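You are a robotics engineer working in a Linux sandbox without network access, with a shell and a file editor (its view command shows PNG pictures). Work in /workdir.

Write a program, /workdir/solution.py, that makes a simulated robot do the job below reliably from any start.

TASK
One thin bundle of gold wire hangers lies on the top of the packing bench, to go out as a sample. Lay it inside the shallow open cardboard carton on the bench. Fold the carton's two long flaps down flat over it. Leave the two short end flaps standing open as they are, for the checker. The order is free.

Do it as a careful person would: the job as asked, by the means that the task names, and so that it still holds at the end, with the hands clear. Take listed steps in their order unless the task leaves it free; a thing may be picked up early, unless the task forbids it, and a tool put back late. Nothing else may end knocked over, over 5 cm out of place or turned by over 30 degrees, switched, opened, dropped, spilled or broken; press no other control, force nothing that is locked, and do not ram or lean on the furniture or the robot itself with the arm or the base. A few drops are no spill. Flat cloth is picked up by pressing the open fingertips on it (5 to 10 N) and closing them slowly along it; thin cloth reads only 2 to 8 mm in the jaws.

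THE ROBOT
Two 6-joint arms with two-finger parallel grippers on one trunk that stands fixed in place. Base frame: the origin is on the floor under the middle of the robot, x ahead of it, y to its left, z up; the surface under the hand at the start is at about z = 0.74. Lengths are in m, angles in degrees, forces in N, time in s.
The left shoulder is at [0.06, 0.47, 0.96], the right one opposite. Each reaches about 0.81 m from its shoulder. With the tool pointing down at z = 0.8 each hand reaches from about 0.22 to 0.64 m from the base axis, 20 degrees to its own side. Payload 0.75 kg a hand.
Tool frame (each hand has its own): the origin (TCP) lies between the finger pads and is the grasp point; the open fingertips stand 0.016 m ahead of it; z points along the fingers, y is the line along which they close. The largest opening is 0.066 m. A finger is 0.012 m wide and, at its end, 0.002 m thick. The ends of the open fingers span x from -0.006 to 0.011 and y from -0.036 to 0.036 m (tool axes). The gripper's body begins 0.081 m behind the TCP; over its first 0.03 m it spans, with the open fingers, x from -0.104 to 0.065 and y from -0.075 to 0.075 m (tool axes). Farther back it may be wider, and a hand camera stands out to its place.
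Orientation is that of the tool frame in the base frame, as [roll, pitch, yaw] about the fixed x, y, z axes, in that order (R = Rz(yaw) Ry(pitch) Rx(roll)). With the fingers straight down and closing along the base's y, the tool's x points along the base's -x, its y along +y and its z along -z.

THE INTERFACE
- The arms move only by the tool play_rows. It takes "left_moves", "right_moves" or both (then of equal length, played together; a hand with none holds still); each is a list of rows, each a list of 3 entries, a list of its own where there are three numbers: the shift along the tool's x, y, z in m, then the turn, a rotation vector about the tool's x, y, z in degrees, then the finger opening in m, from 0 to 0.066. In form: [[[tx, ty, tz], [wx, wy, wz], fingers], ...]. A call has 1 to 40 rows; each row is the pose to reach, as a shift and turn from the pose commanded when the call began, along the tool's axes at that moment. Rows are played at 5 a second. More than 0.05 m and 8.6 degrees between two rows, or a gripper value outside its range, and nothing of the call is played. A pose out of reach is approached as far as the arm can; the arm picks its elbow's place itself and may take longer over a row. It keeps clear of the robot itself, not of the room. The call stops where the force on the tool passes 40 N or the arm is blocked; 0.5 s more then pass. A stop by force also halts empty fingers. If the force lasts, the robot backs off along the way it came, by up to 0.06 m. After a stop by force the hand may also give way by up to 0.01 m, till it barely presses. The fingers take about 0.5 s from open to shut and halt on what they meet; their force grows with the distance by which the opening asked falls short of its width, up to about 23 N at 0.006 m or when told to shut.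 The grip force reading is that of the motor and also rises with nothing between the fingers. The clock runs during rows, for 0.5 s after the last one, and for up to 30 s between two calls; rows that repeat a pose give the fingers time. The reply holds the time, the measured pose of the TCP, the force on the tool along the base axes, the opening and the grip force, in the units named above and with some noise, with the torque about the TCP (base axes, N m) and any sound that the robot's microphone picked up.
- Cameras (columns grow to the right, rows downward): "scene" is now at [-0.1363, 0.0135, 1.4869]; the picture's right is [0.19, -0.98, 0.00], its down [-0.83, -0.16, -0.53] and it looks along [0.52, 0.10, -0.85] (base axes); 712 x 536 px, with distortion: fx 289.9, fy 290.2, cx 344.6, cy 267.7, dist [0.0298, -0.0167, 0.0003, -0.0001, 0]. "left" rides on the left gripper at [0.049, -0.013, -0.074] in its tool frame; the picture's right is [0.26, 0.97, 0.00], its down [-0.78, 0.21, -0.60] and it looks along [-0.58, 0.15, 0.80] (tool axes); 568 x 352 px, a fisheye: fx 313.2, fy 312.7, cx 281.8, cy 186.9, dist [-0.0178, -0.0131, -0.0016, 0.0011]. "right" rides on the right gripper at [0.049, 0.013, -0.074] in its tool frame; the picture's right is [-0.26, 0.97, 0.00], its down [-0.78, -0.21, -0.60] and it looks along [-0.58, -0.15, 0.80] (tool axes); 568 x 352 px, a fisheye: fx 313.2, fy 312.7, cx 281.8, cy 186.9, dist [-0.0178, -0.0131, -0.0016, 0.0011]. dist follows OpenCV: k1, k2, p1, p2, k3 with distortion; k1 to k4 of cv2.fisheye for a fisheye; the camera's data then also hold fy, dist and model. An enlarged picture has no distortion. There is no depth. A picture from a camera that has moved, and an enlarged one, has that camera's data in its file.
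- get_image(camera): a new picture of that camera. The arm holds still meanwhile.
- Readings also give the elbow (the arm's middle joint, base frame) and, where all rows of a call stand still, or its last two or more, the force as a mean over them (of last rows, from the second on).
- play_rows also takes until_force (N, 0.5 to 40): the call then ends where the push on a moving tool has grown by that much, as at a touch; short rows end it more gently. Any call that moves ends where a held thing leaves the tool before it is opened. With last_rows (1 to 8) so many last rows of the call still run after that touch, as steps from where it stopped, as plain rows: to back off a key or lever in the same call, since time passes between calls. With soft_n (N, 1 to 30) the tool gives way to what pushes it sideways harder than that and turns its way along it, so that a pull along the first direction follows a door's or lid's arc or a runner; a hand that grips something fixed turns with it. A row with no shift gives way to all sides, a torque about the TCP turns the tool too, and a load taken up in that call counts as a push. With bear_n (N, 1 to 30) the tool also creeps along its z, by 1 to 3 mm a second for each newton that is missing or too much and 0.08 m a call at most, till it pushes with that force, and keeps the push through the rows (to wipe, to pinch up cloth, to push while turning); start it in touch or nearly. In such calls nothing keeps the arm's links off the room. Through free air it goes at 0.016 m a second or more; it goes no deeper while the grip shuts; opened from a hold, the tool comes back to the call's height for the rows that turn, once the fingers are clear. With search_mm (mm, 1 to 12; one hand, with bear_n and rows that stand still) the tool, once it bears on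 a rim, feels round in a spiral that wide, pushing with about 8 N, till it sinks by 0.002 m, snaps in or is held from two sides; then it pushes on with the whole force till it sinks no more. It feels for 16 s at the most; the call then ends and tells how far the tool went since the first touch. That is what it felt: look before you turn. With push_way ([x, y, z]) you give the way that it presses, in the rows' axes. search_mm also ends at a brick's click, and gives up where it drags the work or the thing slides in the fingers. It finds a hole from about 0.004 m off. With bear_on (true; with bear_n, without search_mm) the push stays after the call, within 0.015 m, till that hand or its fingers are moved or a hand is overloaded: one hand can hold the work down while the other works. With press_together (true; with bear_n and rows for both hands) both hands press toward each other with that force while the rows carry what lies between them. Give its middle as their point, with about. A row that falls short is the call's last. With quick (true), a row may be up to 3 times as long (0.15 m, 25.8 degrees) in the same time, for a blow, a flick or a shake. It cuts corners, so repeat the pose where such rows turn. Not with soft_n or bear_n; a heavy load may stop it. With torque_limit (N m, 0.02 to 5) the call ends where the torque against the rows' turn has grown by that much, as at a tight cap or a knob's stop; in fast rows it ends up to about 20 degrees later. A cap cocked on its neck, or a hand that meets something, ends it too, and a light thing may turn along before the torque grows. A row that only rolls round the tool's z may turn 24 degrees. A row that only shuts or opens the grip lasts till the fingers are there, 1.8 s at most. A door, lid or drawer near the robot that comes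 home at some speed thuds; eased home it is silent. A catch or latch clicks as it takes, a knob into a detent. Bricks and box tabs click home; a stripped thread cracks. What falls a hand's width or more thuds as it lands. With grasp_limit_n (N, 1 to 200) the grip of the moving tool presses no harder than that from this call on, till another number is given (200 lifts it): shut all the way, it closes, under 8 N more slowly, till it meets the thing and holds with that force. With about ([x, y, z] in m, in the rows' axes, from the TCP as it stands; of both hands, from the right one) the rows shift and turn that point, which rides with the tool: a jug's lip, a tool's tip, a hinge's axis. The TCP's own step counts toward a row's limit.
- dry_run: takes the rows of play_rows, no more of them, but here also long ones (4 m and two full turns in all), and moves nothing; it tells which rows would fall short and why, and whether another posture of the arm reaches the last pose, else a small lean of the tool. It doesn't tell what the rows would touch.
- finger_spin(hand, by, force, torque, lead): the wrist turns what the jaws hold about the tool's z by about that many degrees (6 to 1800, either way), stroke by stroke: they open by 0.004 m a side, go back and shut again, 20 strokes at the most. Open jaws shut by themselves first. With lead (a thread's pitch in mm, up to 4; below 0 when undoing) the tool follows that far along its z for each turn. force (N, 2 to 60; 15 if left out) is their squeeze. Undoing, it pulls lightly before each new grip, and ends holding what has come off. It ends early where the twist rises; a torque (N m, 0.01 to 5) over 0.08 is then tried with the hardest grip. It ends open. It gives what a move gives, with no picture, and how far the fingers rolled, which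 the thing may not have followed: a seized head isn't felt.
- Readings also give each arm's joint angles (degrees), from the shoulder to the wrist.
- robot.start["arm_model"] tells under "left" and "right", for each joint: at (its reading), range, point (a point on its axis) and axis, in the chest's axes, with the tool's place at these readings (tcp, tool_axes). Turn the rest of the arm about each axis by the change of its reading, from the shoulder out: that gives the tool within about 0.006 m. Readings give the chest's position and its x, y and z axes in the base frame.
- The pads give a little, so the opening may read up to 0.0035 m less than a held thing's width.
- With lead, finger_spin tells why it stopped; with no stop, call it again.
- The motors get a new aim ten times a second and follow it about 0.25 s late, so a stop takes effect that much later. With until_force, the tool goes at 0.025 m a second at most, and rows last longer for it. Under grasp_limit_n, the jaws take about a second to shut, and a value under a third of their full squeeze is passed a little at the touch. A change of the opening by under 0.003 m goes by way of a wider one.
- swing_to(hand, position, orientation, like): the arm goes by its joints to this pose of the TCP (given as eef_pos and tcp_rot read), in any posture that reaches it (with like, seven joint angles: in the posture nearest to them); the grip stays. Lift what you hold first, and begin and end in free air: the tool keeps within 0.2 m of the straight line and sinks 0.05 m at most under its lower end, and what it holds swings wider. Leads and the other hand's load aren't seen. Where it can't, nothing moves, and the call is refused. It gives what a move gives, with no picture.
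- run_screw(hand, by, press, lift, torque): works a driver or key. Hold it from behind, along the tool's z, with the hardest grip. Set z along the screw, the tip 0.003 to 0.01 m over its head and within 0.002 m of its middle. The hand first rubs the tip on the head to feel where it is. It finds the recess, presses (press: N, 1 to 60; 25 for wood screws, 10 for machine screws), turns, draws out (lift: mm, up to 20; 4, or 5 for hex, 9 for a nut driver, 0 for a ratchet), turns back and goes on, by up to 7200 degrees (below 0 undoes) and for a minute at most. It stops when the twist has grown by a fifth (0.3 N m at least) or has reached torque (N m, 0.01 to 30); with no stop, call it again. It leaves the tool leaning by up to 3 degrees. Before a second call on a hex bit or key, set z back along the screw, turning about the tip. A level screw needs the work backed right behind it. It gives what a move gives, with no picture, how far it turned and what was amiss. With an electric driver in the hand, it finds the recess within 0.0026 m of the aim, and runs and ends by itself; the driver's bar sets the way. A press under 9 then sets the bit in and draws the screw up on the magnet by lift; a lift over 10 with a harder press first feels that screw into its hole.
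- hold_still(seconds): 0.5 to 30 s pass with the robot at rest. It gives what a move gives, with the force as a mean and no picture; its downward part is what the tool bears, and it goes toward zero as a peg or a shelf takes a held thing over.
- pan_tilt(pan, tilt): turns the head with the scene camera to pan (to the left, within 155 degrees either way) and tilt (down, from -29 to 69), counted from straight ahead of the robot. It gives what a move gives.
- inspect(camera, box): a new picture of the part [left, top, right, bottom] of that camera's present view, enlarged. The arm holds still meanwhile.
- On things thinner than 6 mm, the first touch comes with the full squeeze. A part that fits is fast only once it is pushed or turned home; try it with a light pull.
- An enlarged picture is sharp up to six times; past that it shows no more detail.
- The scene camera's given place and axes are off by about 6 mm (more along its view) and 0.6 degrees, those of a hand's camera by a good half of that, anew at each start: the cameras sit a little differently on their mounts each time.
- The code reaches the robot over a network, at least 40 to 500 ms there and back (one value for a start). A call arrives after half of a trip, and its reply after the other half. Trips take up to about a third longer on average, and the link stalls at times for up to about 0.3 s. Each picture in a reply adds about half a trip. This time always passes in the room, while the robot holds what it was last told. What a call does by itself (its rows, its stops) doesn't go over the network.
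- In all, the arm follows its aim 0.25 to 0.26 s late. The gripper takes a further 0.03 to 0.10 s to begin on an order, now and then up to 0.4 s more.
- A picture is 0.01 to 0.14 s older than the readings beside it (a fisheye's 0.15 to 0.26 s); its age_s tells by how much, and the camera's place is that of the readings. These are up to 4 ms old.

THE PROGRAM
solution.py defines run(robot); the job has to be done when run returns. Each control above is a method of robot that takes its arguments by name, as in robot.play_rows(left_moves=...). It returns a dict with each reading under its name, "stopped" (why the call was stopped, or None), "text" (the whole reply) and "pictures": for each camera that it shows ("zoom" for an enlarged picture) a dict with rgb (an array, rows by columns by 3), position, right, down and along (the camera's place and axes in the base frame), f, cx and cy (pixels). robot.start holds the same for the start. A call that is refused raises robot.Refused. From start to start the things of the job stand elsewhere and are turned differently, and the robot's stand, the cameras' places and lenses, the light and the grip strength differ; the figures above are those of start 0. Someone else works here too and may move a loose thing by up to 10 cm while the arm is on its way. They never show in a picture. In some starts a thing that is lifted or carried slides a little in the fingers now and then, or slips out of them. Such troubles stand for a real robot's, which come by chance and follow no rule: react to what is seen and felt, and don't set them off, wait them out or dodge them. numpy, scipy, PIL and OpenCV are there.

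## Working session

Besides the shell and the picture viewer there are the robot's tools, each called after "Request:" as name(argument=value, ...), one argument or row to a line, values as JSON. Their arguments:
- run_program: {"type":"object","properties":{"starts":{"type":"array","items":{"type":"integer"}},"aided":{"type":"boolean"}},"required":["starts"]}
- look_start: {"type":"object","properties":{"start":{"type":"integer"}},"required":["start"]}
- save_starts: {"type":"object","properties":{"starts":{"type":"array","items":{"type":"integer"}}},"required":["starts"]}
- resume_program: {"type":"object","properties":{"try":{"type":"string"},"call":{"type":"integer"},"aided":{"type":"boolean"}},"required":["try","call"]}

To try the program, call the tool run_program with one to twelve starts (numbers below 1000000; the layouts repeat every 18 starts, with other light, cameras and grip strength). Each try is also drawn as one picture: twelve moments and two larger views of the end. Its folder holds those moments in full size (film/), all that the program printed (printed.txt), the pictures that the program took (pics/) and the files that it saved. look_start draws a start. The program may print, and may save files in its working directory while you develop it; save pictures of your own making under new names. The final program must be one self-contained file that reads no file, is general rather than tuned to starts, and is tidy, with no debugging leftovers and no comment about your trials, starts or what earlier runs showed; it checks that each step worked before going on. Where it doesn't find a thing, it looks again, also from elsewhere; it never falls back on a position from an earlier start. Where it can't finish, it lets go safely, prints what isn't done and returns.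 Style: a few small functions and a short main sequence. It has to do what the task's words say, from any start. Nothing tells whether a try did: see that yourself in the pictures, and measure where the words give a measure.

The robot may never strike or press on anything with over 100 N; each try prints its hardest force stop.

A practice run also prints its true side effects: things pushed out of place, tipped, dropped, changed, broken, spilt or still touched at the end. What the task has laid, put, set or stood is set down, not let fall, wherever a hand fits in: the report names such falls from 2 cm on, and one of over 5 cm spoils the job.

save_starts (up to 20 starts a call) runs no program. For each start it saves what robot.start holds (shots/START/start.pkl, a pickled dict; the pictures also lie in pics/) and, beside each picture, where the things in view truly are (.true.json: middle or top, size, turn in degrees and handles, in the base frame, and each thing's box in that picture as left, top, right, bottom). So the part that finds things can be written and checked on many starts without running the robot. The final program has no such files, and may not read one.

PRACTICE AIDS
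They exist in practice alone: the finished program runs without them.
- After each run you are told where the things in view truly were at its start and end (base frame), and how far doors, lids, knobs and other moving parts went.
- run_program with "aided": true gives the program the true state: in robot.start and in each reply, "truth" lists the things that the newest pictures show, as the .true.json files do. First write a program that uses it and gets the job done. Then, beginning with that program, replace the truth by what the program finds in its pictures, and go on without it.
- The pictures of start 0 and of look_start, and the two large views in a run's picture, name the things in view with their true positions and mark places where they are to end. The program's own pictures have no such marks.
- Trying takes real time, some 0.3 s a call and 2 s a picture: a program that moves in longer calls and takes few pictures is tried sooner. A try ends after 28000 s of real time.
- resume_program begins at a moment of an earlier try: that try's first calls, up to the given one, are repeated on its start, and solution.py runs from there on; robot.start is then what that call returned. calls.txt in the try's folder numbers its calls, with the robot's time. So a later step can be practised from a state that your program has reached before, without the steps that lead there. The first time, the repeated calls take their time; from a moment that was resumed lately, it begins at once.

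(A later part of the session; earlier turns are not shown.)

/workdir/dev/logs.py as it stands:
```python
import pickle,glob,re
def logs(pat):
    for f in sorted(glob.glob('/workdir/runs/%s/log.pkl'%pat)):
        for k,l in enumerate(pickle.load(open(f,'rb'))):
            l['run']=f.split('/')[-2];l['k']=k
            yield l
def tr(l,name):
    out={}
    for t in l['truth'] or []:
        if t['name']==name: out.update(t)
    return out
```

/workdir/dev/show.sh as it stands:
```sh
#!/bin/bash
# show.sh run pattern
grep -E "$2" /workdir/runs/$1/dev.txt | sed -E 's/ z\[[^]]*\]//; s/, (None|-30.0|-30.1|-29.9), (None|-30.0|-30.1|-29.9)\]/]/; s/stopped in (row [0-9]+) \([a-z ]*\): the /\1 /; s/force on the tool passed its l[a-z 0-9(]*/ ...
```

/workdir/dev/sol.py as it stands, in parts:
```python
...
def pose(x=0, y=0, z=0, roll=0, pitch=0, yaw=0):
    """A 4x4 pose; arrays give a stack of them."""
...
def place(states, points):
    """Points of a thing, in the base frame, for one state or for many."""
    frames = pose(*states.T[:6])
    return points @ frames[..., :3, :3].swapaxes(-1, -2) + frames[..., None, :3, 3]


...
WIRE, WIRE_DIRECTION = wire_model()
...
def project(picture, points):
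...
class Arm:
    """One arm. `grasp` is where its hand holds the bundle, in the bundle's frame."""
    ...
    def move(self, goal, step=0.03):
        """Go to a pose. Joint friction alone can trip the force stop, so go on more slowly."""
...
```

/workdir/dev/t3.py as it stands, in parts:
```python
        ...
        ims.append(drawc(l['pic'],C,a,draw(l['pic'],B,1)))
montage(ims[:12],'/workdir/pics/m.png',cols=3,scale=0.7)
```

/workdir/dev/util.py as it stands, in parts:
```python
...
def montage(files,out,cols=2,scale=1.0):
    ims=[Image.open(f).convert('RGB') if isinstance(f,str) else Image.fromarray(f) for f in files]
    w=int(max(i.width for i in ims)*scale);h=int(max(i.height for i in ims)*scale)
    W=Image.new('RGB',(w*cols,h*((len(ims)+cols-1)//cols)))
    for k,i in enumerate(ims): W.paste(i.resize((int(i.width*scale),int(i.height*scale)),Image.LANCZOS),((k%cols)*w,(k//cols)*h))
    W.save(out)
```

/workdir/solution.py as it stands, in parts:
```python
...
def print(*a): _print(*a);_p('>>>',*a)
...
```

Request:
run_program(
  starts=[37,47],
  aided=true,
)

```text
start 37: the program ran to its end; ended at 329 s after 245 calls; force stops 0; side effects: none; picture: runs/014_start37/film.png
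truly, at the start (base frame, m): thin hanger bundle middle [0.378, 0.453, 0.754], turned -90.0 degrees; sample carton top [0.492, -0.063, 0.748], turned -71.0 degrees; sample carton back flap middle [0.597, -0.028, 0.864], turned to -10.0 degrees (shut 90.0, open 0.0); sample carton front flap middle [0.379, -0.101, 0.862], turned to -20.0 degrees (shut 90.0, open 0.0); sample carton left flap middle [0.417, 0.159, 0.853], turned to -30.0 degrees (shut 90.0, open 0.0); marker pen middle [0.41, 0.255, 0.749], turned -35.0 degrees; rubber stamp middle [0.5, 0.25, 0.779], turned -90.0 degrees; sample carton middle [0.492, -0.063, 0.777], turned -71.0 degrees; lot card middle [0.415, 0.385, 0.74], turned -87.0 degrees; print key middle [0.659, 0.262, 0.832], slid to -0.0 (shut 0.0, open 0.003); sample carton right flap middle [0.567, -0.285, 0.853], turned to -30.0 degrees (shut 90.0, open 0.0); printer power switch middle [0.658, 0.327, 0.834], slid to 0.0 (shut 0.0, open 0.016); sponge middle [0.53, 0.435, 0.756]; old returns label middle [0.45, -0.51, 1.011], turned -86.0 degrees; wire hanger middle [0.725, -0.035, 0.887], turned -90.0 degrees
truly, at the end (base frame, m): thin hanger bundle middle [0.372, 0.433, 0.754], turned -86.0 degrees; sample carton top [0.492, -0.063, 0.748], turned -71.0 degrees; sample carton back flap middle [0.597, -0.028, 0.864], turned to -10.0 degrees (shut 90.0, open 0.0); sample carton front flap middle [0.379, -0.101, 0.862], turned to -20.0 degrees (shut 90.0, open 0.0); lot card middle [0.41, 0.382, 0.74], turned -87.0 degrees; sponge middle [0.53, 0.435, 0.756]; marker pen middle [0.408, 0.253, 0.749], turned -35.0 degrees; rubber stamp middle [0.5, 0.25, 0.779], turned -90.0 degrees; sample carton left flap middle [0.417, 0.159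, 0.853], turned to -30.0 degrees (shut 90.0, open 0.0); wire offcut middle [0.647, 0.467, 0.741], turned -20.0 degrees; printer power switch middle [0.658, 0.327, 0.834], slid to 0.0 (shut 0.0, open 0.016); scrap tray middle [0.635, 0.6, 0.751], turned -90.0 degrees; label drawer middle [0.281, 0.63, 0.621], slid to 0.0 (shut 0.0, open 0.34); print key middle [0.659, 0.262, 0.832], slid to -0.0 (shut 0.0, open 0.003); sample carton middle [0.492, -0.063, 0.777], turned -71.0 degrees; label printer middle [0.7, 0.29, 0.784], turned -90.0 degrees
truly, parts that move: sample carton back flap turns from 90 (shut) to 0 (open) degrees: -10 at the start, -10 to -10 on the way, -10 at the end; sample carton front flap turns from 90 (shut) to 0 (open) degrees: -20 at the start, -20 to -20 on the way, -20 at the end; sample carton left flap turns from 90 (shut) to 0 (open) degrees: -30 at the start, -30 to -30 on the way, -30 at the end; print key slides from 0 (shut) to 3 (open) mm: -0 at the start, -0 to -0 on the way, -0 at the end; sample carton right flap turns from 90 (shut) to 0 (open) degrees: -30 at the start, -30 to -30 on the way, -30 at the end; printer power switch slides from 0 (shut) to 16 (open) mm: 0 at the start, 0 to 0 on the way, 0 at the end; label drawer slides from 0 (shut) to 340 (open) mm: 0 at the start, 0 to 0 on the way, 0 at the end

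start 47: the program ran to its end; ended at 265 s after 203 calls; force stops 6, the hardest at 50 N; side effects: none; picture: runs/014_start47/film.png
truly, at the start (base frame, m): thin hanger bundle middle [0.428, 0.503, 0.754], turned -90.0 degrees; sample carton top [0.459, -0.129, 0.748], turned 150.0 degrees; sample carton back flap middle [0.403, -0.225, 0.864], turned to -10.0 degrees (shut 90.0, open 0.0); sample carton front flap middle [0.519, -0.026, 0.862], turned to -20.0 degrees (shut 90.0, open 0.0); sample carton right flap middle [0.257, -0.011, 0.853], turned to -30.0 degrees (shut 90.0, open 0.0); old returns label middle [0.5, -0.46, 1.011], turned -86.0 degrees; marker pen middle [0.46, 0.305, 0.749], turned -35.0 degrees; rubber stamp middle [0.55, 0.3, 0.779], turned -90.0 degrees; sample carton middle [0.459, -0.129, 0.777], turned 150.0 degrees; sample carton left flap middle [0.661, -0.248, 0.853], turned to -30.0 degrees (shut 90.0, open 0.0); lot card middle [0.465, 0.435, 0.74], turned -87.0 degrees
truly, at the end (base frame, m): thin hanger bundle middle [0.402, 0.479, 0.754], turned -88.0 degrees; sample carton top [0.459, -0.129, 0.748], turned 150.0 degrees; sample carton back flap middle [0.403, -0.225, 0.864], turned to -10.0 degrees (shut 90.0, open 0.0); sample carton front flap middle [0.519, -0.026, 0.862], turned to -20.0 degrees (shut 90.0, open 0.0); lot card middle [0.464, 0.433, 0.74], turned -88.0 degrees; sponge middle [0.58, 0.485, 0.756]; marker pen middle [0.46, 0.305, 0.749], turned -35.0 degrees; rubber stamp middle [0.55, 0.3, 0.779], turned -90.0 degrees; sample carton right flap middle [0.257, -0.011, 0.853], turned to -30.0 degrees (shut 90.0, open 0.0); label drawer middle [0.331, 0.68, 0.621],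 slid to 0.0 (shut 0.0, open 0.34); wire offcut middle [0.697, 0.516, 0.741], turned -20.0 degrees; printer power switch middle [0.708, 0.377, 0.834], slid to 0.0 (shut 0.0, open 0.016); old returns label middle [0.5, -0.46, 1.011], turned -86.0 degrees; scrap tray middle [0.685, 0.65, 0.751], turned -90.0 degrees; print key middle [0.709, 0.312, 0.832], slid to -0.0 (shut 0.0, open 0.003); sample carton middle [0.459, -0.129, 0.777], turned 150.0 degrees
truly, parts that move: sample carton back flap turns from 90 (shut) to 0 (open) degrees: -10 at the start, -10 to -10 on the way, -10 at the end; sample carton front flap turns from 90 (shut) to 0 (open) degrees: -20 at the start, -20 to -20 on the way, -20 at the end; sample carton right flap turns from 90 (shut) to 0 (open) degrees: -30 at the start, -30 to -30 on the way, -30 at the end; sample carton left flap turns from 90 (shut) to 0 (open) degrees: -30 at the start, -30 to -30 on the way, -30 at the end; printer power switch slides from 0 (shut) to 16 (open) mm: 0 at the start, 0 to 0 on the way, 0 at the end; print key slides from 0 (shut) to 3 (open) mm: -0 at the start, -0 to -0 on the way, -0 at the end; label drawer slides from 0 (shut) to 340 (open) mm: 0 at the start, 0 to 0 on the way, 0 at the end
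```

```bash
cd /workdir; cat runs/014_start37/dev.txt runs/014_start47/dev.txt | sed -E 's/  +/ /g'; cat dev/sol.py dev/wrap.py > solution.py
```

```text
z 0.001 s 0 lean 25: readz 0.7658 rel [-24. 8. 1. 179. -24. 25.] sc 0.49 w 0.0068 0.0099 0.0099 F 23.6 tilt 16 yaw -86.0 z [0.81, 0.894]
z 0.005 s 0 lean 25: readz 0.7686 rel [-23. 8. 3. 179. -25. 25.] sc 0.48 w 0.0072 0.0107 0.0113 F 23.3 tilt 22 yaw -83.0 z [0.8, 0.898]
z -0.003 s 0 lean 25: readz 0.7617 rel [-23. 8. -4. 179. -25. 25.] sc 0.49 w 0.0069 0.0092 0.0092 F 22.4 tilt 11 yaw -86.0 z [0.818, 0.888]
z -0.007 s 0 lean 25: readz 0.7578 rel [-22. 7. -9. 179. -24. 26.] sc 0.48 w 0.007 0.0084 0.0084 F 22.2 tilt 9 yaw -86.0 z [0.821, 0.884]
z -0.003 s 0.01 lean 25: readz 0.7641 rel [ -33. 3. -2. -180. -25. 25.] sc 0.44 w 0.0069 0.0087 0.0087 F 22.9 tilt 12 yaw -85.0 z [0.817, 0.889]
z -0.003 s -0.008 lean 25: readz 0.7613 rel [-19. 10. -3. 179. -25. 25.] sc 0.50 w 0.0072 0.0087 0.0087 F 22.8 tilt 10 yaw -86.0 z [0.823, 0.885]
z -0.003 s 0 lean 10: readz 0.7601 rel [-24. 8. -4. 180. -10. 25.] sc 0.44 w 0.0069 0.0085 0.0085 F 22.8 tilt 10 yaw -85.0 z [0.82, 0.887]
z -0.003 s 0 lean 35: readz 0.7623 rel [-24. 7. -3. 179. -35. 26.] sc 0.49 w 0.0069 0.0088 0.0088 F 23.4 tilt 10 yaw -83.0 z [0.821, 0.886]
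z -0.003 s 0.02 lean 25: readz 0.7679 rel [ -43. -1. 2. -179. -26. 25.] sc 0.40 w 0.0071 0.0087 0.0099 F 23.1 tilt 17 yaw -80.0 z [0.791, 0.91]
z 0.001 s 0 lean 0: readz 0.7631 rel [-24. 7. 2. 180. -1. 25.] sc 0.37 w 0.0066 0.0088 0.0089 F 23.0 tilt 11 yaw -85.0 z [0.816, 0.886]
z 0.001 s 0 lean 25: readz 0.7588 rel [-25. 4. -2. 178. -23. 26.] sc 0.58 w 0.0068 0.0086 0.0086 F 20.1 tilt 9 yaw -88.0 z [0.823, 0.881]
z 0.005 s 0 lean 25: readz 0.7621 rel [-24. 4. 3. 179. -24. 25.] sc 0.57 w 0.0071 0.0094 0.0094 F 19.6 tilt 12 yaw -88.0 z [0.815, 0.887]
z -0.003 s 0 lean 25: readz 0.7571 rel [-24. 5. -4. 177. -22. 26.] sc 0.56 w 0.0155 0.0089 0.0089 F 19.7 tilt 8 yaw -88.0 z [0.827, 0.883]
z -0.007 s 0 lean 25: readz 0.7575 rel [-25. 5. -3. 178. -24. 26.] sc 0.60 w 0.0517 0.0091 0.0091 F 19.8 tilt 9 yaw -87.0 z [0.826, 0.885]
z -0.003 s 0.01 lean 25: readz 0.7572 rel [-36. 2. -1. 179. -25. 25.] sc 0.54 w 0.0231 0.0086 0.0086 F 20.0 tilt 8 yaw -88.0 z [0.828, 0.886]
z -0.003 s -0.008 lean 25: readz 0.7572 rel [-18. 11. -2. 178. -25. 26.] sc 0.59 w 0.027 0.0085 0.0086 F 20.2 tilt 8 yaw -88.0 z [0.828, 0.883]
z -0.003 s 0 lean 10: readz 0.7570 rel [-27. 5. 1. 180. -10. 25.] sc 0.54 w 0.0126 0.0084 0.0084 F 19.9 tilt 8 yaw -89.0 z [0.83, 0.884]
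z -0.003 s 0 lean 35: readz 0.7565 rel [-24. 4. -3. 179. -35. 25.] sc 0.55 w 0.0069 0.0087 0.0087 F 20.1 tilt 9 yaw -87.0 z [0.824, 0.881]
z -0.003 s 0.02 lean 25: readz 0.7574 rel [-42. 0. -0. 178. -25. 26.] sc 0.58 w 0.0321 0.0085 0.0085 F 20.5 tilt 8 yaw -88.0 z [0.824, 0.89]
z 0.001 s 0 lean 0: readz 0.7582 rel [ -24. 4. 1. -180. -1. 25.] sc 0.49 w 0.0067 0.0083 0.0083 F 20.2 tilt 9 yaw -88.0 z [0.823, 0.882]
```

```bash
cd /workdir; dev/show.sh 013_start47 '' | sed -n '/pick_up\/look_at_held/,/lay_in r at/p' | cut -c1-190; dev/show.sh 012_start47 '' | sed -n '/hand_over\/look_at_held/,/lay_in r at/p' | cut -c1-190
cat > dev/v1.py <<'E'
import sys
from sol import *
from logs import *
from util import montage
ims=[]
for l in logs(sys.argv[1]):
    if l['cam']==sys.argv[2] and sys.argv[3] in l['tag'] and l['fits']:
        im=l['pic']['rgb'].copy()
        for kind,name,g,(st,sc) in l['fits']:
            if name.startswith('bundle'):
                for dz in(-0.012,0.012):
                    for u in project(l['pic'],place(st,WIRE+[0,0,dz])): cv2.circle(im,(int(np.clip(u[0],-9,9999)),int(np.clip(u[1],-9,9999))),1,(255,0,0) if dz>0 else (0,0,255),-1)
        cv2.putText(im,'%s #%d %.2f'%(l['run'],l['n'],sc),(5,15),0,0.5,(0,255,0),1)
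        ims.append(im)
montage(ims[:int(sys.argv[4])],'/workdir/pics/m.png',2,float(sys.argv[5]) if len(sys.argv)>5 else 1)
E
cd dev; python v1.py '01[23]_start[34]7' right hand_over 6
```

```text
 #20 pic zoom pick_up/look_at_held B [0.428, 0.508, 0.981] -88.0 tilt 9 C [0.459, -0.129] 150.0 fl [-10.0, -20.0]
 track bundle score 0.53 state [0.423 0.5 0.99 8.491 -1.055 -88.97 ] d [-4.8 -6.6 4.3 2.6 -0.2 2.4]
#21 t53 hand_over l at [0.3235, 0.0391, 1.0122] err [2 5 -6] [0.9 -0.5 -0.7] F [-12 15 -13] w 0.0089/20.3 q [51 18 79 21 67 147] 
 #23 pic zoom hand_over/look_at_held B [0.311, 0.014, 1.013] -102.0 tilt 3 C [0.459, -0.129] 150.0 fl [-10.0, -20.0]
 track bundle score 0.56 state [0.309 0.009 1.021 0.812 -3.014 -102.238] d [-2.5 -5.7 7.3 2.5 -0. 3.5]
#24 t59 hand_over r at [0.2723, -0.1153, 1.1239] err [-2 -7 0] [-0.5 0.3 -0.5] F [-6 -12 -9] w 0.066/0.0 q [62 -5 87 -6 74 10] 
#25 t60 hand_over r at [0.2887, -0.0427, 1.0826] err [-1 -4 -1] [-0.6 0.2 -0. ] F [-6 -15 -7] w 0.066/0.1 q [65 8 78 -8 69 13] 
 #27 pic right hand_over/take B [0.311, 0.013, 1.013] -102.0 tilt 3 C [0.459, -0.129] 150.0 fl [-10.0, -20.0]
 fit bundle score 0.36 state [0.314 0.016 1.018 0.798 -2.301 -105.334] d [5.4 7.1 -2.2 -0. 0.7 -3.1]
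#28 t63 hand_over/take r at [0.2921, -0.0318, 1.0808] err [-1 -4 -1] [-0.5 -0.1 0.1] F [-7 -16 -7] w 0.066/0.1 q [66 10 77 -9 68 17] 
 #30 pic right hand_over/take B [0.311, 0.013, 1.013] -102.0 tilt 3 C [0.459, -0.129] 150.0 fl [-10.0, -20.0]
 fit bundle score 0.36 state [0.311 0.016 1.017 2.675 -6.899 -103.959] d [-3.2 -0.6 -1. 1.9 -4.6 1.4]
#31 t67 hand_over/take r at [0.301, -0.0158, 1.0467] err [0 -1 0] [-0. 0.1 -0.3] F [-8 -18 -8] w 0.066/0.1 q [66 16 74 -11 69 16] 
#32 t68 hand_over/take r at [0.3068, -0.0087, 1.0302] err [-1 2 7] [0.5 -0.1 -0.1] F [1 3 9] w 0.066/0.2 q [66 18 75 -11 66 16] 
#33 t70 hand_over/take/grip r at [0.3104, -0.01, 1.0287] err [2 1 5] [0.6 -0.3 -1. ] F [3 5 9] w 0.007/19.6 q [66 18 75 -12 66 16] | B [0.311, 0.013, 1.011] -102.0 tilt 6 C [0.459, -0.129] 1
#34 t72 hand_over/grip l at [0.3236, 0.0378, 1.011] err [2 4 -7] [1.2 -0.4 -0.6] F [1 -2 1] w 0.0498/0.1 q [51 18 79 21 67 147] | B [0.314, 0.011, 0.994] -108.0 tilt 31 C [0.459, -0.129] 150
#35 t73 hand_over l at [0.3303, 0.068, 1.0745] err [2 -1 -15] [1.4 1. -0.3] F [0 -2 -7] w 0.0498/0.2 q [48 14 72 21 79 148] 
#36 t77 hand_over/park l at [0.3005, 0.4475, 1.0769] err [1 -3 -3] [-0.9 0.8 0.2] F [11 -2 7] w 0.0661/0.0 q [4 -22 109 1 94 5] 
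 #38 pic zoom lay_in/look_at_held B [0.314, 0.01, 0.992] -108.0 tilt 31 C [0.459, -0.129] 150.0 fl [-10.0, -20.0]
 track bundle score 0.28 state [0.305 0.012 1.009 23.068 -16.38 -111.406] d [-5.2 -4.9 -0. 13.1 -8.3 -7.9]
#39 t84 lay_in r at [0.4795, -0.122, 0.998] err [-10 8 -8] [-1.5 -0.8 -4.9] F [-14 -6 -3] w 0.0122/20.1 q [28 57 16 36 114 -83] | B [0.454, -0.112, 0.983] -32.0 tilt 22 C [0.459, -0.129] 150
 #24 pic zoom hand_over/look_at_held B [0.313, 0.013, 1.009] -101.0 tilt 13 C [0.459, -0.129] 150.0 fl [-10.0, -20.0]
 track bundle score 0.67 state [0.31 0.009 1.02 11.921 -1.262 -101.915] d [-1.6 -5.8 5.4 13.9 1.5 3.9]
#25 t57 hand_over r at [0.2547, -0.1124, 1.1154] err [-2 -4 1] [-0.4 0.3 -0.6] F [-4 -12 -7] w 0.066 q [70 -8 95 -20 67 19] 
#26 t58 hand_over r at [0.2788, -0.0412, 1.0767] err [0 -3 0] [-0.7 0.1 -0.3] F [-4 -16 -7] w 0.066 q [71 6 86 -22 62 20] 
 #28 pic right hand_over/take B [0.313, 0.012, 1.01] -101.0 tilt 13 C [0.459, -0.129] 150.0 fl [-10.0, -20.0]
 fit bundle score 0.41 state [0.315 0.016 1.016 12.214 0.347 -104.169] d [5.3 6.4 -3.7 0.3 1.6 -2.3]
#29 t61 hand_over/take r at [0.2824, -0.0298, 1.0766] err [0 0 5] [0.2 -0.2 -0.1] F [0 0 6] w 0.066 q [71 7 86 -24 60 24] 
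 #31 pic right hand_over/take B [0.314, 0.012, 1.009] -101.0 tilt 13 C [0.459, -0.129] 150.0 fl [-10.0, -20.0]
 fit bundle score 0.40 state [0.313 0.015 1.016 12.647 0.877 -104.135] d [-1.6 -0.2 -0.2 0.4 0.5 0. ]
#32 t65 hand_over/take r at [0.2946, -0.0205, 1.0432] err [-3 0 6] [0.5 -0.4 0.1] F [0 4 8] w 0.066 q [70 10 88 -25 54 26] 
#33 t66 hand_over/take r at [0.3091, -0.0152, 1.0165] err [-3 -2 1] [-0.3 0. 0.2] F [-6 -12 -2] w 0.066 q [68 13 88 -25 52 26] 
#34 t68 hand_over/take/grip r at [0.3102, -0.0148, 1.0167] err [-2 -2 1] [-0.2 -0.1 0.3] F [-5 -11 0] w 0.0069 q [68 13 88 -24 51 25] | B [0.314, 0.012, 1.008] -101.0 tilt 15 C [0.459, -0.12
#35 t70 hand_over/grip l at [0.324, 0.0363, 1.0196] err [1 2 -5] [0.9 0.2 -0. ] F [-4 6 -5] w 0.0505 q [51 18 77 21 69 148] | B [0.315, 0.012, 0.997] -104.0 tilt 24 C [0.459, -0.129] 150.0 f
#36 t71 hand_over l at [0.3309, 0.0678, 1.0802] err [2 -1 -16] [1.4 0.9 -0.1] F [0 -2 -7] w 0.0505 q [48 14 71 21 80 149] 
#37 t72 hand_over/park l at [0.3312, 0.0682, 1.081] err [2 -1 -15] [1.4 1. -0.1] F [1 -2 -7] w 0.0505 q [48 14 71 21 80 149] 
#38 t75 hand_over/park l at [0.3003, 0.4466, 1.0792] err [0 -3 -1] [-1.1 1. 0.2] F [10 -1 7] w 0.0661 q [5 -22 108 1 94 5] 
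 #40 pic zoom lay_in/look_at_held B [0.315, 0.012, 0.995] -104.0 tilt 24 C [0.459, -0.129] 150.0 fl [-10.0, -20.0]
 track bundle score 0.36 state [0.309 0.006 1.008 20.98 -2.506 -103.43 ] d [-5.4 -7. 8.9 1.6 -1.2 0.2]
#41 t84 lay_in r at [0.438, -0.1317, 0.9944] err [-3 2 -9] [-0.9 1.6 1.4] F [-21 -28 -9] w 0.0085 q [52 44 41 -30 109 98] | B [0.463, -0.143, 0.985] 150.0 tilt 20 C [0.459, -0.129] 150.0 fl 
```

View /workdir/pics/m.png

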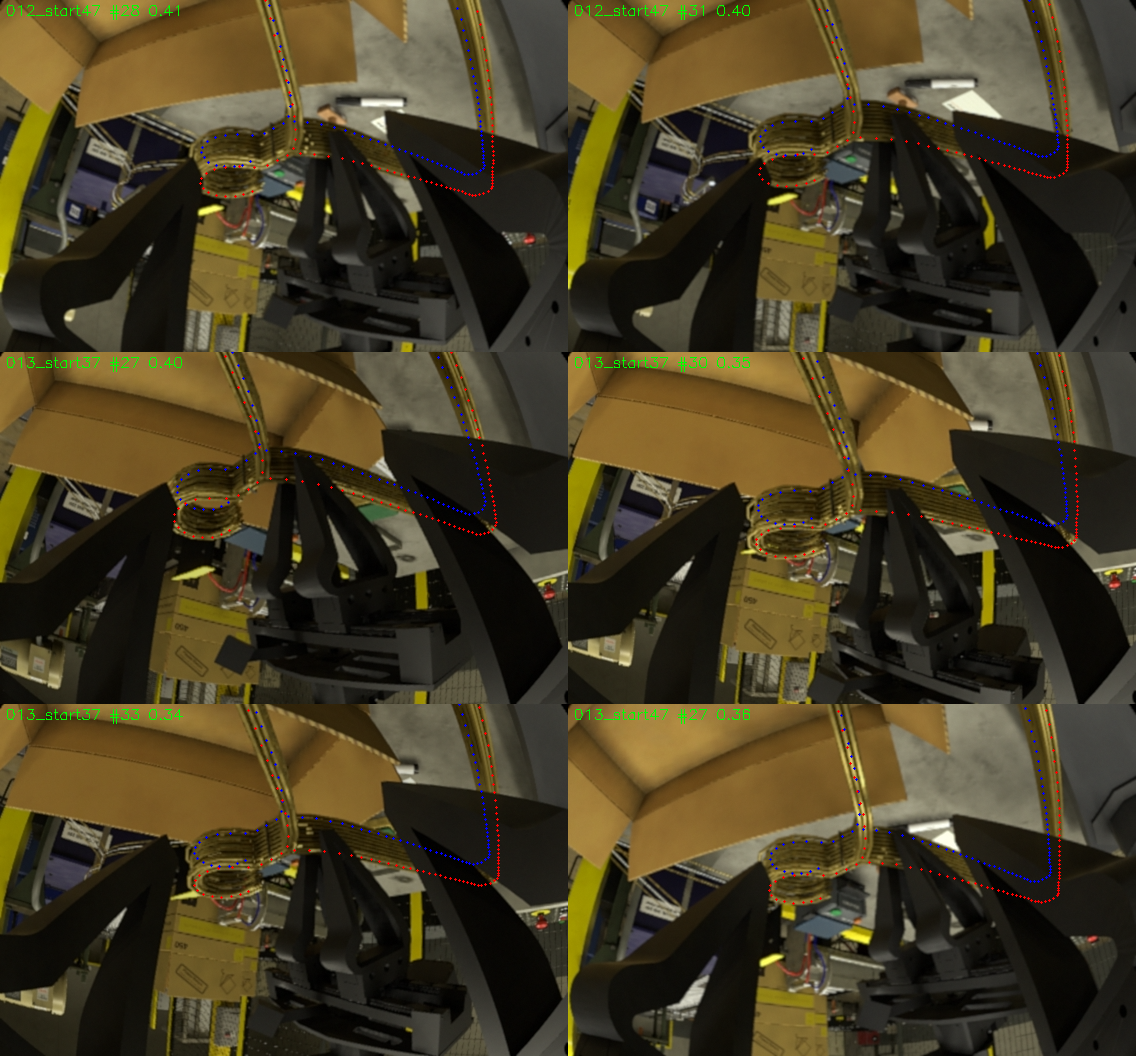

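```bash
cd /workdir; dev/show.sh 013_start47 '' 250 | sed -n '/^#63 /,$p' | grep -v 'retreat.* l at' | cut -c1-215
```

```text
#63 t144 retreat/park r at [0.4949, -0.1496, 0.8548] err [-24 3 -145] [-0.3 0.7 0.2] F [-3 0 -4] w 0.0501/0.1 q [30 71 13 21 115 -90] 
#64 t148 retreat/park r at [0.1819, -0.3272, 0.9835] err [-18 3 -137] [0.9 -1.1 0.1] F [8 8 4] w 0.066/0.0 q [50 -32 134 0 77 50] 
 #70 pic scene find B [0.448, -0.151, 0.761] -19.0 tilt 0 C [0.444, -0.15] 161.0 fl [-26.2, -20.3]
 #71 pic zoom find B [0.448, -0.151, 0.761] -19.0 tilt 0 C [0.444, -0.15] 161.0 fl [-26.2, -20.3]
 fit carton score 0.58 state [0.448 -0.156 0.816 -0.131 -0.973 -19.253 -20.615 -26.102 -42.052 -21.848] d [-1. 1.4 -0.6 -0. -0.3 0.1]
 #72 pic zoom is_laid B [0.448, -0.151, 0.761] -19.0 tilt 0 C [0.444, -0.15] 161.0 fl [-26.2, -20.3]
 track carton score 0.59 state [0.448 -0.156 0.816 -0.086 -0.984 -19.203 -20.596 -26.198 -42.215 -21.34 ] d [0.1 0.2 -0.2 0. -0. 0. ]
 track bundle score 0.63 state [0.45 -0.158 0.763 0.41 -1.254 -18.584] d [1.3 -1.5 3.1 0.5 -0.3 0.6]
 track bundle score 0.03 state [0.448 -0.159 0.761 0.135 0.804 160.645] d [-0.8 -3.3 1.1 0. -0.2 -0.2]
 #73 pic zoom fold B [0.448, -0.151, 0.761] -19.0 tilt 0 C [0.444, -0.15] 161.0 fl [-26.2, -20.3]
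 track carton score 0.59 state [0.448 -0.156 0.816 -0.096 -0.963 -19.242 -20.472 -26.271 -42.621 -21.401] d [-0. 0.2 -0.1 0. 0. 0. ]
#74 t177 fold/grip l at [0.2992, 0.4499, 1.0765] err [-1 0 -4] [-0.7 1. 0.2] F [2 -1 0] w 0.0/15.9 q [4 -22 109 1 94 4] | B [0.448, -0.151, 0.761] -19.0 tilt 0 C [0.444, -0.15] 161.0 fl [-26.2, -20.3]
#75 t181 fold l at [0.3701, 0.0609, 1.0304] err [-1 2 1] [-0.3 0.2 0.6] F [-14 19 -9] w 0.0/15.5 q [53 34 45 0 101 -56] | B [0.448, -0.151, 0.761] -19.0 tilt 0 C [0.444, -0.15] 161.0 fl [-26.2, -20.3]
#76 t182 fold l at [0.3725, 0.0587, 0.9523] err [0 0 -2] [0.1 0.5 0.3] F [6 -9 4] w 0.0/16.5 q [53 34 60 0 86 -56] | B [0.448, -0.151, 0.761] -19.0 tilt 0 C [0.444, -0.15] 161.0 fl [-26.2, -20.3]
#77 t184 fold l at [0.374, 0.0565, 0.8875] err [1 -1 4] [-0.6 0. 0.3] F [2 -2 6] w 0.0/15.5 q [53 37 68 0 75 -56] | B [0.448, -0.151, 0.761] -19.0 tilt 0 C [0.444, -0.15] 161.0 fl [-26.2, -20.3]
#78 t185 fold l at [0.3552, 0.0058, 0.8891] err [1 2 -1] [-0.3 0.2 0.1] F [-13 21 -3] w 0.0/15.7 q [57 44 54 0 82 -52] | B [0.448, -0.151, 0.761] -19.0 tilt 0 C [0.444, -0.15] 161.0 fl [-26.2, 3.6]
#79 t186 fold l at [0.3516, -0.0444, 0.8886] err [1 1 -1] [0.5 0.4 0.1] F [-13 24 -2] w 0.0/16.1 q [60 51 43 0 80 -49] | B [0.448, -0.151, 0.761] -19.0 tilt 0 C [0.444, -0.15] 161.0 fl [-26.2, 36.4]
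#80 t188 fold l at [0.356, -0.072, 0.8695] err [1 1 -1] [0.5 0.2 0. ] F [-7 12 2] w 0.0/15.7 q [61 53 42 0 72 -48] | B [0.448, -0.151, 0.761] -19.0 tilt 0 C [0.444, -0.15] 161.0 fl [-26.2, 59.8]
#81 t189 fold l at [0.3652, -0.0836, 0.8428] err [-1 -2 1] [0.3 0.4 0. ] F [-3 7 4] w 0.0/15.8 q [61 57 40 0 68 -48] | B [0.448, -0.151, 0.761] -19.0 tilt 0 C [0.444, -0.15] 161.0 fl [-26.2, 80.6]
#82 t190 fold/lower l at [0.366, -0.0848, 0.839] err [0 -3 3] [-0.1 0.2 0. ] F [-5 7 4] w 0.0/15.5 q [61 57 40 0 67 -48] | B [0.448, -0.151, 0.761] -19.0 tilt 0 C [0.444, -0.15] 161.0 fl [-26.2, 83.7]
#83 t191 fold/lower l at [0.3665, -0.0855, 0.8356] err [0 -4 5] [-0.3 0. 0. ] F [2 -4 6] w 0.0/15.9 q [61 58 41 0 67 -48] | B [0.448, -0.151, 0.761] -19.0 tilt 0 C [0.444, -0.15] 161.0 fl [-26.2, 86.6]
#84 t192 fold/lower l at [0.3667, -0.0859, 0.8316] err [0 -4 7] [-0.5 -0. 0.1] F [4 -8 9] w 0.0/15.8 q [61 58 41 0 66 -48] | B [0.448, -0.151, 0.761] -19.0 tilt 0 C [0.444, -0.15] 161.0 fl [-26.2, 90.0]
#85 t193 fold/lower l at [0.3674, -0.0869, 0.8314] err [1 -5 13] [-0.8 -0.2 0. ] F [-1 3 11] w 0.0/15.4 q [61 58 41 0 65 -48] | B [0.448, -0.151, 0.761] -19.0 tilt 0 C [0.444, -0.15] 161.0 fl [-26.2, 90.1]
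#86 t196 fold/park l at [0.3648, -0.0816, 0.944] err [-2 0 -56] [-0. 0.2 -0.1] F [-6 7 0] w 0.0/15.6 q [61 60 14 0 91 -48] | B [0.448, -0.151, 0.761] -19.0 tilt 0 C [0.444, -0.15] 161.0 fl [-26.2, 90.0]
#87 t200 fold/park l at [0.2992, 0.4475, 1.0196] err [-1 -3 -60] [-0.7 0.7 -0.1] F [12 -1 2] w 0.066/0.0 q [5 -22 119 1 83 4] | B [0.448, -0.151, 0.761] -19.0 tilt 0 C [0.444, -0.15] 161.0 fl [-26.2, 90.0]
 #88 pic zoom fold B [0.448, -0.151, 0.761] -19.0 tilt 0 C [0.444, -0.15] 161.0 fl [-26.2, 90.0]
 track carton score 0.52 state [0.448 -0.155 0.816 -0.063 -0.959 -19.113 90.112 -26.682 -42.697 -21.563] d [0.5 0.5 -0.1 0. 0. 0.1]
 #89 pic zoom fold B [0.448, -0.151, 0.761] -19.0 tilt 0 C [0.444, -0.15] 161.0 fl [-26.2, 90.0]
 track carton score 0.52 state [0.448 -0.155 0.817 -0.062 -0.959 -19.12 89.6 -26.495 -42.942 -21.535] d [-0.2 -0.2 0.3 0. -0. -0. ]
#90 t211 fold/grip r at [0.1795, -0.3291, 0.983] err [-21 1 -137] [0.6 -1.1 0.1] F [0 1 0] w 0.0003/15.9 q [50 -33 135 0 77 50] | B [0.448, -0.151, 0.761] -19.0 tilt 0 C [0.444, -0.15] 161.0 fl [-26.2, 90.0]
#91 t214 fold r at [0.2943, -0.3068, 0.8981] err [-24 0 -134] [0.3 -0.9 -0.2] F [-10 -7 0] w 0.0003/15.6 q [35 -5 129 0 56 -36] | B [0.448, -0.151, 0.761] -19.0 tilt 0 C [0.444, -0.15] 161.0 fl [-26.2, 90.0]
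#92 t215 fold r at [0.3041, -0.3004, 0.8291] err [-15 7 -128] [1. -1.6 0.3] F [3 2 6] w 0.0003/15.9 q [35 6 132 0 40 -36] | B [0.448, -0.151, 0.761] -19.0 tilt 0 C [0.444, -0.15] 161.0 fl [-26.2, 90.0]
#93 t217 fold r at [0.3053, -0.3007, 0.7568] err [-15 7 -125] [0.9 -1.5 0.1] F [-2 -2 34] w 0.0003/16.1 q [35 19 134 0 25 -36] | B [0.466, -0.114, 0.761] -20.0 tilt 0 C [0.461, -0.113] 160.0 fl [-60.3, 89.9]
#94 t218 fold r at [0.3043, -0.2983, 0.7569] err [-38 -53 -135] [0.2 -0.6 -0.1] F [5 7 4] w 0.0015/2.4 q [35 20 133 0 27 -35] STOP row 3 force| B [0.469, -0.111, 0.761] -20.0 tilt 0 C [0.465, -0.109] 160.0 fl [-61.8
#95 t222 fold r at [0.3383, -0.2526, 0.881] err [-4 -7 -11] [-0.7 0.4 0.1] F [-1 -3 -9] w 0.0/0.2 q [38 9 115 0 57 -32] | B [0.469, -0.111, 0.761] -20.0 tilt 0 C [0.465, -0.109] 160.0 fl [-39.3, 89.9]
#96 t224 fold r at [0.3635, -0.2076, 0.8932] err [-1 -7 2] [0.3 -1. -0.1] F [-12 -11 -2] w 0.0/0.0 q [41 15 104 0 61 -30] | B [0.469, -0.111, 0.761] -20.0 tilt 0 C [0.465, -0.109] 160.0 fl [-3.5, 89.8]
#97 t225 fold r at [0.3767, -0.1865, 0.8733] err [-3 -7 2] [-0.1 -0.5 0. ] F [-11 -11 1] w 0.0/0.1 q [42 21 98 0 60 -29] | B [0.469, -0.111, 0.761] -20.0 tilt 0 C [0.465, -0.109] 160.0 fl [15.4, 89.8]
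#98 t226 fold r at [0.3852, -0.1822, 0.8466] err [-3 -5 3] [-0.1 -0.5 -0.1] F [-11 -10 4] w 0.0/0.1 q [42 25 98 0 57 -29] | B [0.469, -0.111, 0.761] -20.0 tilt 0 C [0.465, -0.109] 160.0 fl [41.8, 89.8]
#99 t227 fold/lower r at [0.3868, -0.1812, 0.8428] err [-2 -4 5] [0.2 -0.8 -0.1] F [-11 -9 7] w 0.0/0.1 q [42 25 98 0 56 -29] | B [0.469, -0.111, 0.761] -20.0 tilt 0 C [0.465, -0.109] 160.0 fl [58.1, 89.8]
#100 t228 fold/lower r at [0.388, -0.179, 0.8378] err [-1 -2 6] [0.5 -0.9 -0.1] F [-10 -7 7] w 0.0/0.1 q [42 26 98 0 55 -29] | B [0.469, -0.111, 0.761] -20.0 tilt 0 C [0.465, -0.109] 160.0 fl [81.0, 89.7]
#101 t229 fold/lower r at [0.3883, -0.1786, 0.8356] err [0 -2 10] [0.5 -0.9 -0.1] F [-8 -6 15] w 0.0/0.1 q [42 26 98 0 55 -29] | B [0.469, -0.111, 0.761] -20.0 tilt 0 C [0.465, -0.109] 160.0 fl [89.7, 89.7]
#102 t230 fold/lower r at [0.3892, -0.178, 0.8357] err [1 -1 16] [0.7 -1.2 0. ] F [-9 -7 22] w 0.0/0.1 q [42 26 98 0 55 -29] | B [0.47, -0.11, 0.761] -20.0 tilt 0 C [0.466, -0.109] 160.0 fl [89.9, 89.7]
#103 t233 fold/park r at [0.3879, -0.1806, 0.9861] err [-1 -4 -14] [-1. 0.6 -0.2] F [-2 -1 -8] w 0.0/0.0 q [42 17 81 0 83 -29] | B [0.47, -0.11, 0.761] -20.0 tilt 0 C [0.466, -0.109] 160.0 fl [89.9, 89.7]
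#104 t236 fold/park r at [0.1993, -0.3323, 1.1187] err [-1 -2 -1] [0.2 -0.7 0.4] F [9 6 8] w 0.0656/0.0 q [45 -30 107 0 103 45] | B [0.47, -0.11, 0.761] -20.0 tilt 0 C [0.466, -0.109] 160.0 fl [89.9, 89.7]
 #105 pic zoom fold B [0.47, -0.11, 0.761] -20.0 tilt 0 C [0.466, -0.109] 160.0 fl [89.9, 89.7]
 track carton score 0.54 state [0.468 -0.114 0.822 -0.119 -0.588 -20.557 89.177 90.205 -46.483 -29.766] d [19.4 41.2 5.1 -0.1 0.4 -1.4]
>>> Done.
```

```bash
cd /workdir/dev; cat > e8.py <<'E'

def run(robot):
    left = Arm(robot, 'left', (0.06, 0.47, 0.96), pose(0.3, 0.45, 1.08, 180, 0, 180), None)
    left.move(pose(0.55,0.4,1.0,180,0,180))
    left.move(pose(0.65,0.4,1.1,180,0,180))
    print(left.reading['text']);print([k for k in left.reading])
    left.move(pose(0.55,0.4,1.0,180,0,180))
    print(left.reading['text'][:300])
E
cat sol.py e8.py > ../solution.py
```

```text
(no output)
```

Request:
run_program(
  starts=[0],
  aided=true,
)

```text
start 0: the program ran to its end; ended at 6 s after 3 calls; force stops 0; side effects: none; picture: runs/015_start0/film.png
truly, at the start (base frame, m): thin hanger bundle middle [0.378, 0.503, 0.754], turned -90.0 degrees; sample carton top [0.397, -0.067, 0.748], turned -72.0 degrees; sample carton back flap middle [0.503, -0.032, 0.864], turned to -10.0 degrees (shut 90.0, open 0.0); sample carton front flap middle [0.284, -0.104, 0.862], turned to -20.0 degrees (shut 90.0, open 0.0); sample carton left flap middle [0.323, 0.155, 0.853], turned to -30.0 degrees (shut 90.0, open 0.0); sample carton right flap middle [0.47, -0.289, 0.853], turned to -30.0 degrees (shut 90.0, open 0.0); marker pen middle [0.41, 0.305, 0.749], turned -35.0 degrees; sample carton middle [0.397, -0.067, 0.777], turned -72.0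 degrees; rubber stamp middle [0.5, 0.3, 0.779], turned -90.0 degrees; old returns label middle [0.45, -0.46, 1.011], turned -86.0 degrees; lot card middle [0.415, 0.435, 0.74], turned -87.0 degrees; print key middle [0.659, 0.312, 0.832], slid to -0.0 (shut 0.0, open 0.003); printer power switch middle [0.658, 0.377, 0.834], slid to 0.0 (shut 0.0, open 0.016); sponge middle [0.53, 0.485, 0.756]; label printer middle [0.7, 0.34, 0.784], turned -90.0 degrees; wire hanger middle [0.725, 0.015, 0.887], turned -90.0 degrees
truly, at the end (base frame, m): thin hanger bundle middle [0.378, 0.503, 0.754], turned -90.0 degrees; sample carton top [0.397, -0.067, 0.748], turned -72.0 degrees; sample carton back flap middle [0.503, -0.032, 0.864], turned to -10.0 degrees (shut 90.0, open 0.0); sample carton front flap middle [0.284, -0.104, 0.862], turned to -20.0 degrees (shut 90.0, open 0.0); rubber stamp middle [0.5, 0.3, 0.779], turned -90.0 degrees; sponge middle [0.53, 0.485, 0.756]; printer power switch middle [0.658, 0.377, 0.834], slid to 0.0 (shut 0.0, open 0.016); lot card middle [0.415, 0.435, 0.74], turned -87.0 degrees; marker pen middle [0.41, 0.305, 0.749], turned -35.0 degrees; print key middle [0.659, 0.312, 0.832], slid to -0.0 (shut 0.0, open 0.003); label printer middle [0.7, 0.34, 0.784], turned -90.0 degrees; sample carton right flap middle [0.47, -0.289, 0.853], turned to -30.0 degrees (shut 90.0, open 0.0); printer lid middle [0.739, 0.337, 0.833], turned to -0.0 degrees (shut 0.0, open 105.0); sample carton middle [0.397, -0.067, 0.777], turned -72.0 degrees; sample carton left flap middle [0.323, 0.155, 0.853], turned to -30.0 degrees (shut 90.0, open 0.0); scrap tray middle [0.635, 0.65, 0.751], turned -90.0 degrees
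truly, parts that move: sample carton back flap turns from 90 (shut) to 0 (open) degrees: -10 at the start, -10 to -10 on the way, -10 at the end; sample carton front flap turns from 90 (shut) to 0 (open) degrees: -20 at the start, -20 to -20 on the way, -20 at the end; sample carton left flap turns from 90 (shut) to 0 (open) degrees: -30 at the start, -30 to -30 on the way, -30 at the end; sample carton right flap turns from 90 (shut) to 0 (open) degrees: -30 at the start, -30 to -30 on the way, -30 at the end; print key slides from 0 (shut) to 3 (open) mm: -0 at the start, -0 to -0 on the way, -0 at the end; printer power switch slides from 0 (shut) to 16 (open) mm: 0 at the start, 0 to 0 on the way, 0 at the end; printer lid turns from 0 (shut) to 105 (open) degrees: -0 at the start, -0 to -0 on the way, -0 at the end
clock: 4.2
left_eef_pos: [0.5894, 0.3999, 1.0387]
left_tcp_rot: [-179.5, -1.0, -179.7]
left_contact_force: [-3.6, -0.5, 0.7]
left_wrist_torque: [0.14, 0.32, 0.03]
left_grip_width: 0.0661
left_finger_force: 0.0
left_joint angles: [7.3, 48.8, 0.0, 16.5, 0.7, 115.7, 7.9]
left_elbow: [0.3211, 0.4349, 1.1135]
left hand out of reach, approached as far as the arm can: row 3 (row 3: the arm is stretched; short by 0.025 m and 0.0 degrees)
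right_eef_pos: [0.3333, -0.1191, 1.0304]
right_tcp_rot: [-179.4, -0.4, -179.9]
right_contact_force: [2.9, 4.3, 3.0]
right_wrist_torque: [-0.31, 0.21, -0.02]
right_grip_width: 0.0659
right_finger_force: 0.0
right_joint angles: [52.1, 17.6, 0.0, 72.0, 0.0, 91.1, 51.9]
right_elbow: [0.1479, -0.3527, 1.2282]
left joints allow a turn about the tool's z of: [180.0, -160.0]
chest position: [0.0002, -0.0002, 0.9601]
chest axes: [[1.0, 0.0, 0.0], [0.0, 1.0, 0.0], [0.0, 0.0, 1.0]]
head pan, tilt: [10.8, 58.0]
['stopped', 'text', 'clock', 'left_eef_pos', 'left_tcp_rot', 'left_contact_force', 'left_wrist_torque', 'left_grip_width', 'left_finger_force', 'left_joint angles', 'left_elbow', 'left hand out of reach, approached as far as the arm can', 'right_eef_pos', 'right_tcp_rot', 'right_contact_force', 'right_wrist_torque', 'right_grip_width', 'right_finger_force', 'right_joint angles', 'right_elbow', "left joints allow a turn about the tool's z of", 'chest position', 'chest axes', 'head pan, tilt', 'truth', 'pictures']
clock: 6.2
left_eef_pos: [0.4903, 0.4018, 0.9306]
left_tcp_rot: [-179.7, -1.9, -180.0]
left_contact_force: [16.8, -2.4, -1.7]
left_wrist_torque: [0.08, 0.26, -0.04]
left_grip_width: 0.0661
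left_finger_force: 0.0
left_joint angles: [8.7, 19.6, 0.0, 88.4, 0.6, 73.9, 8.5]
left_elbow: [0.215, 0.4473, 1.
```

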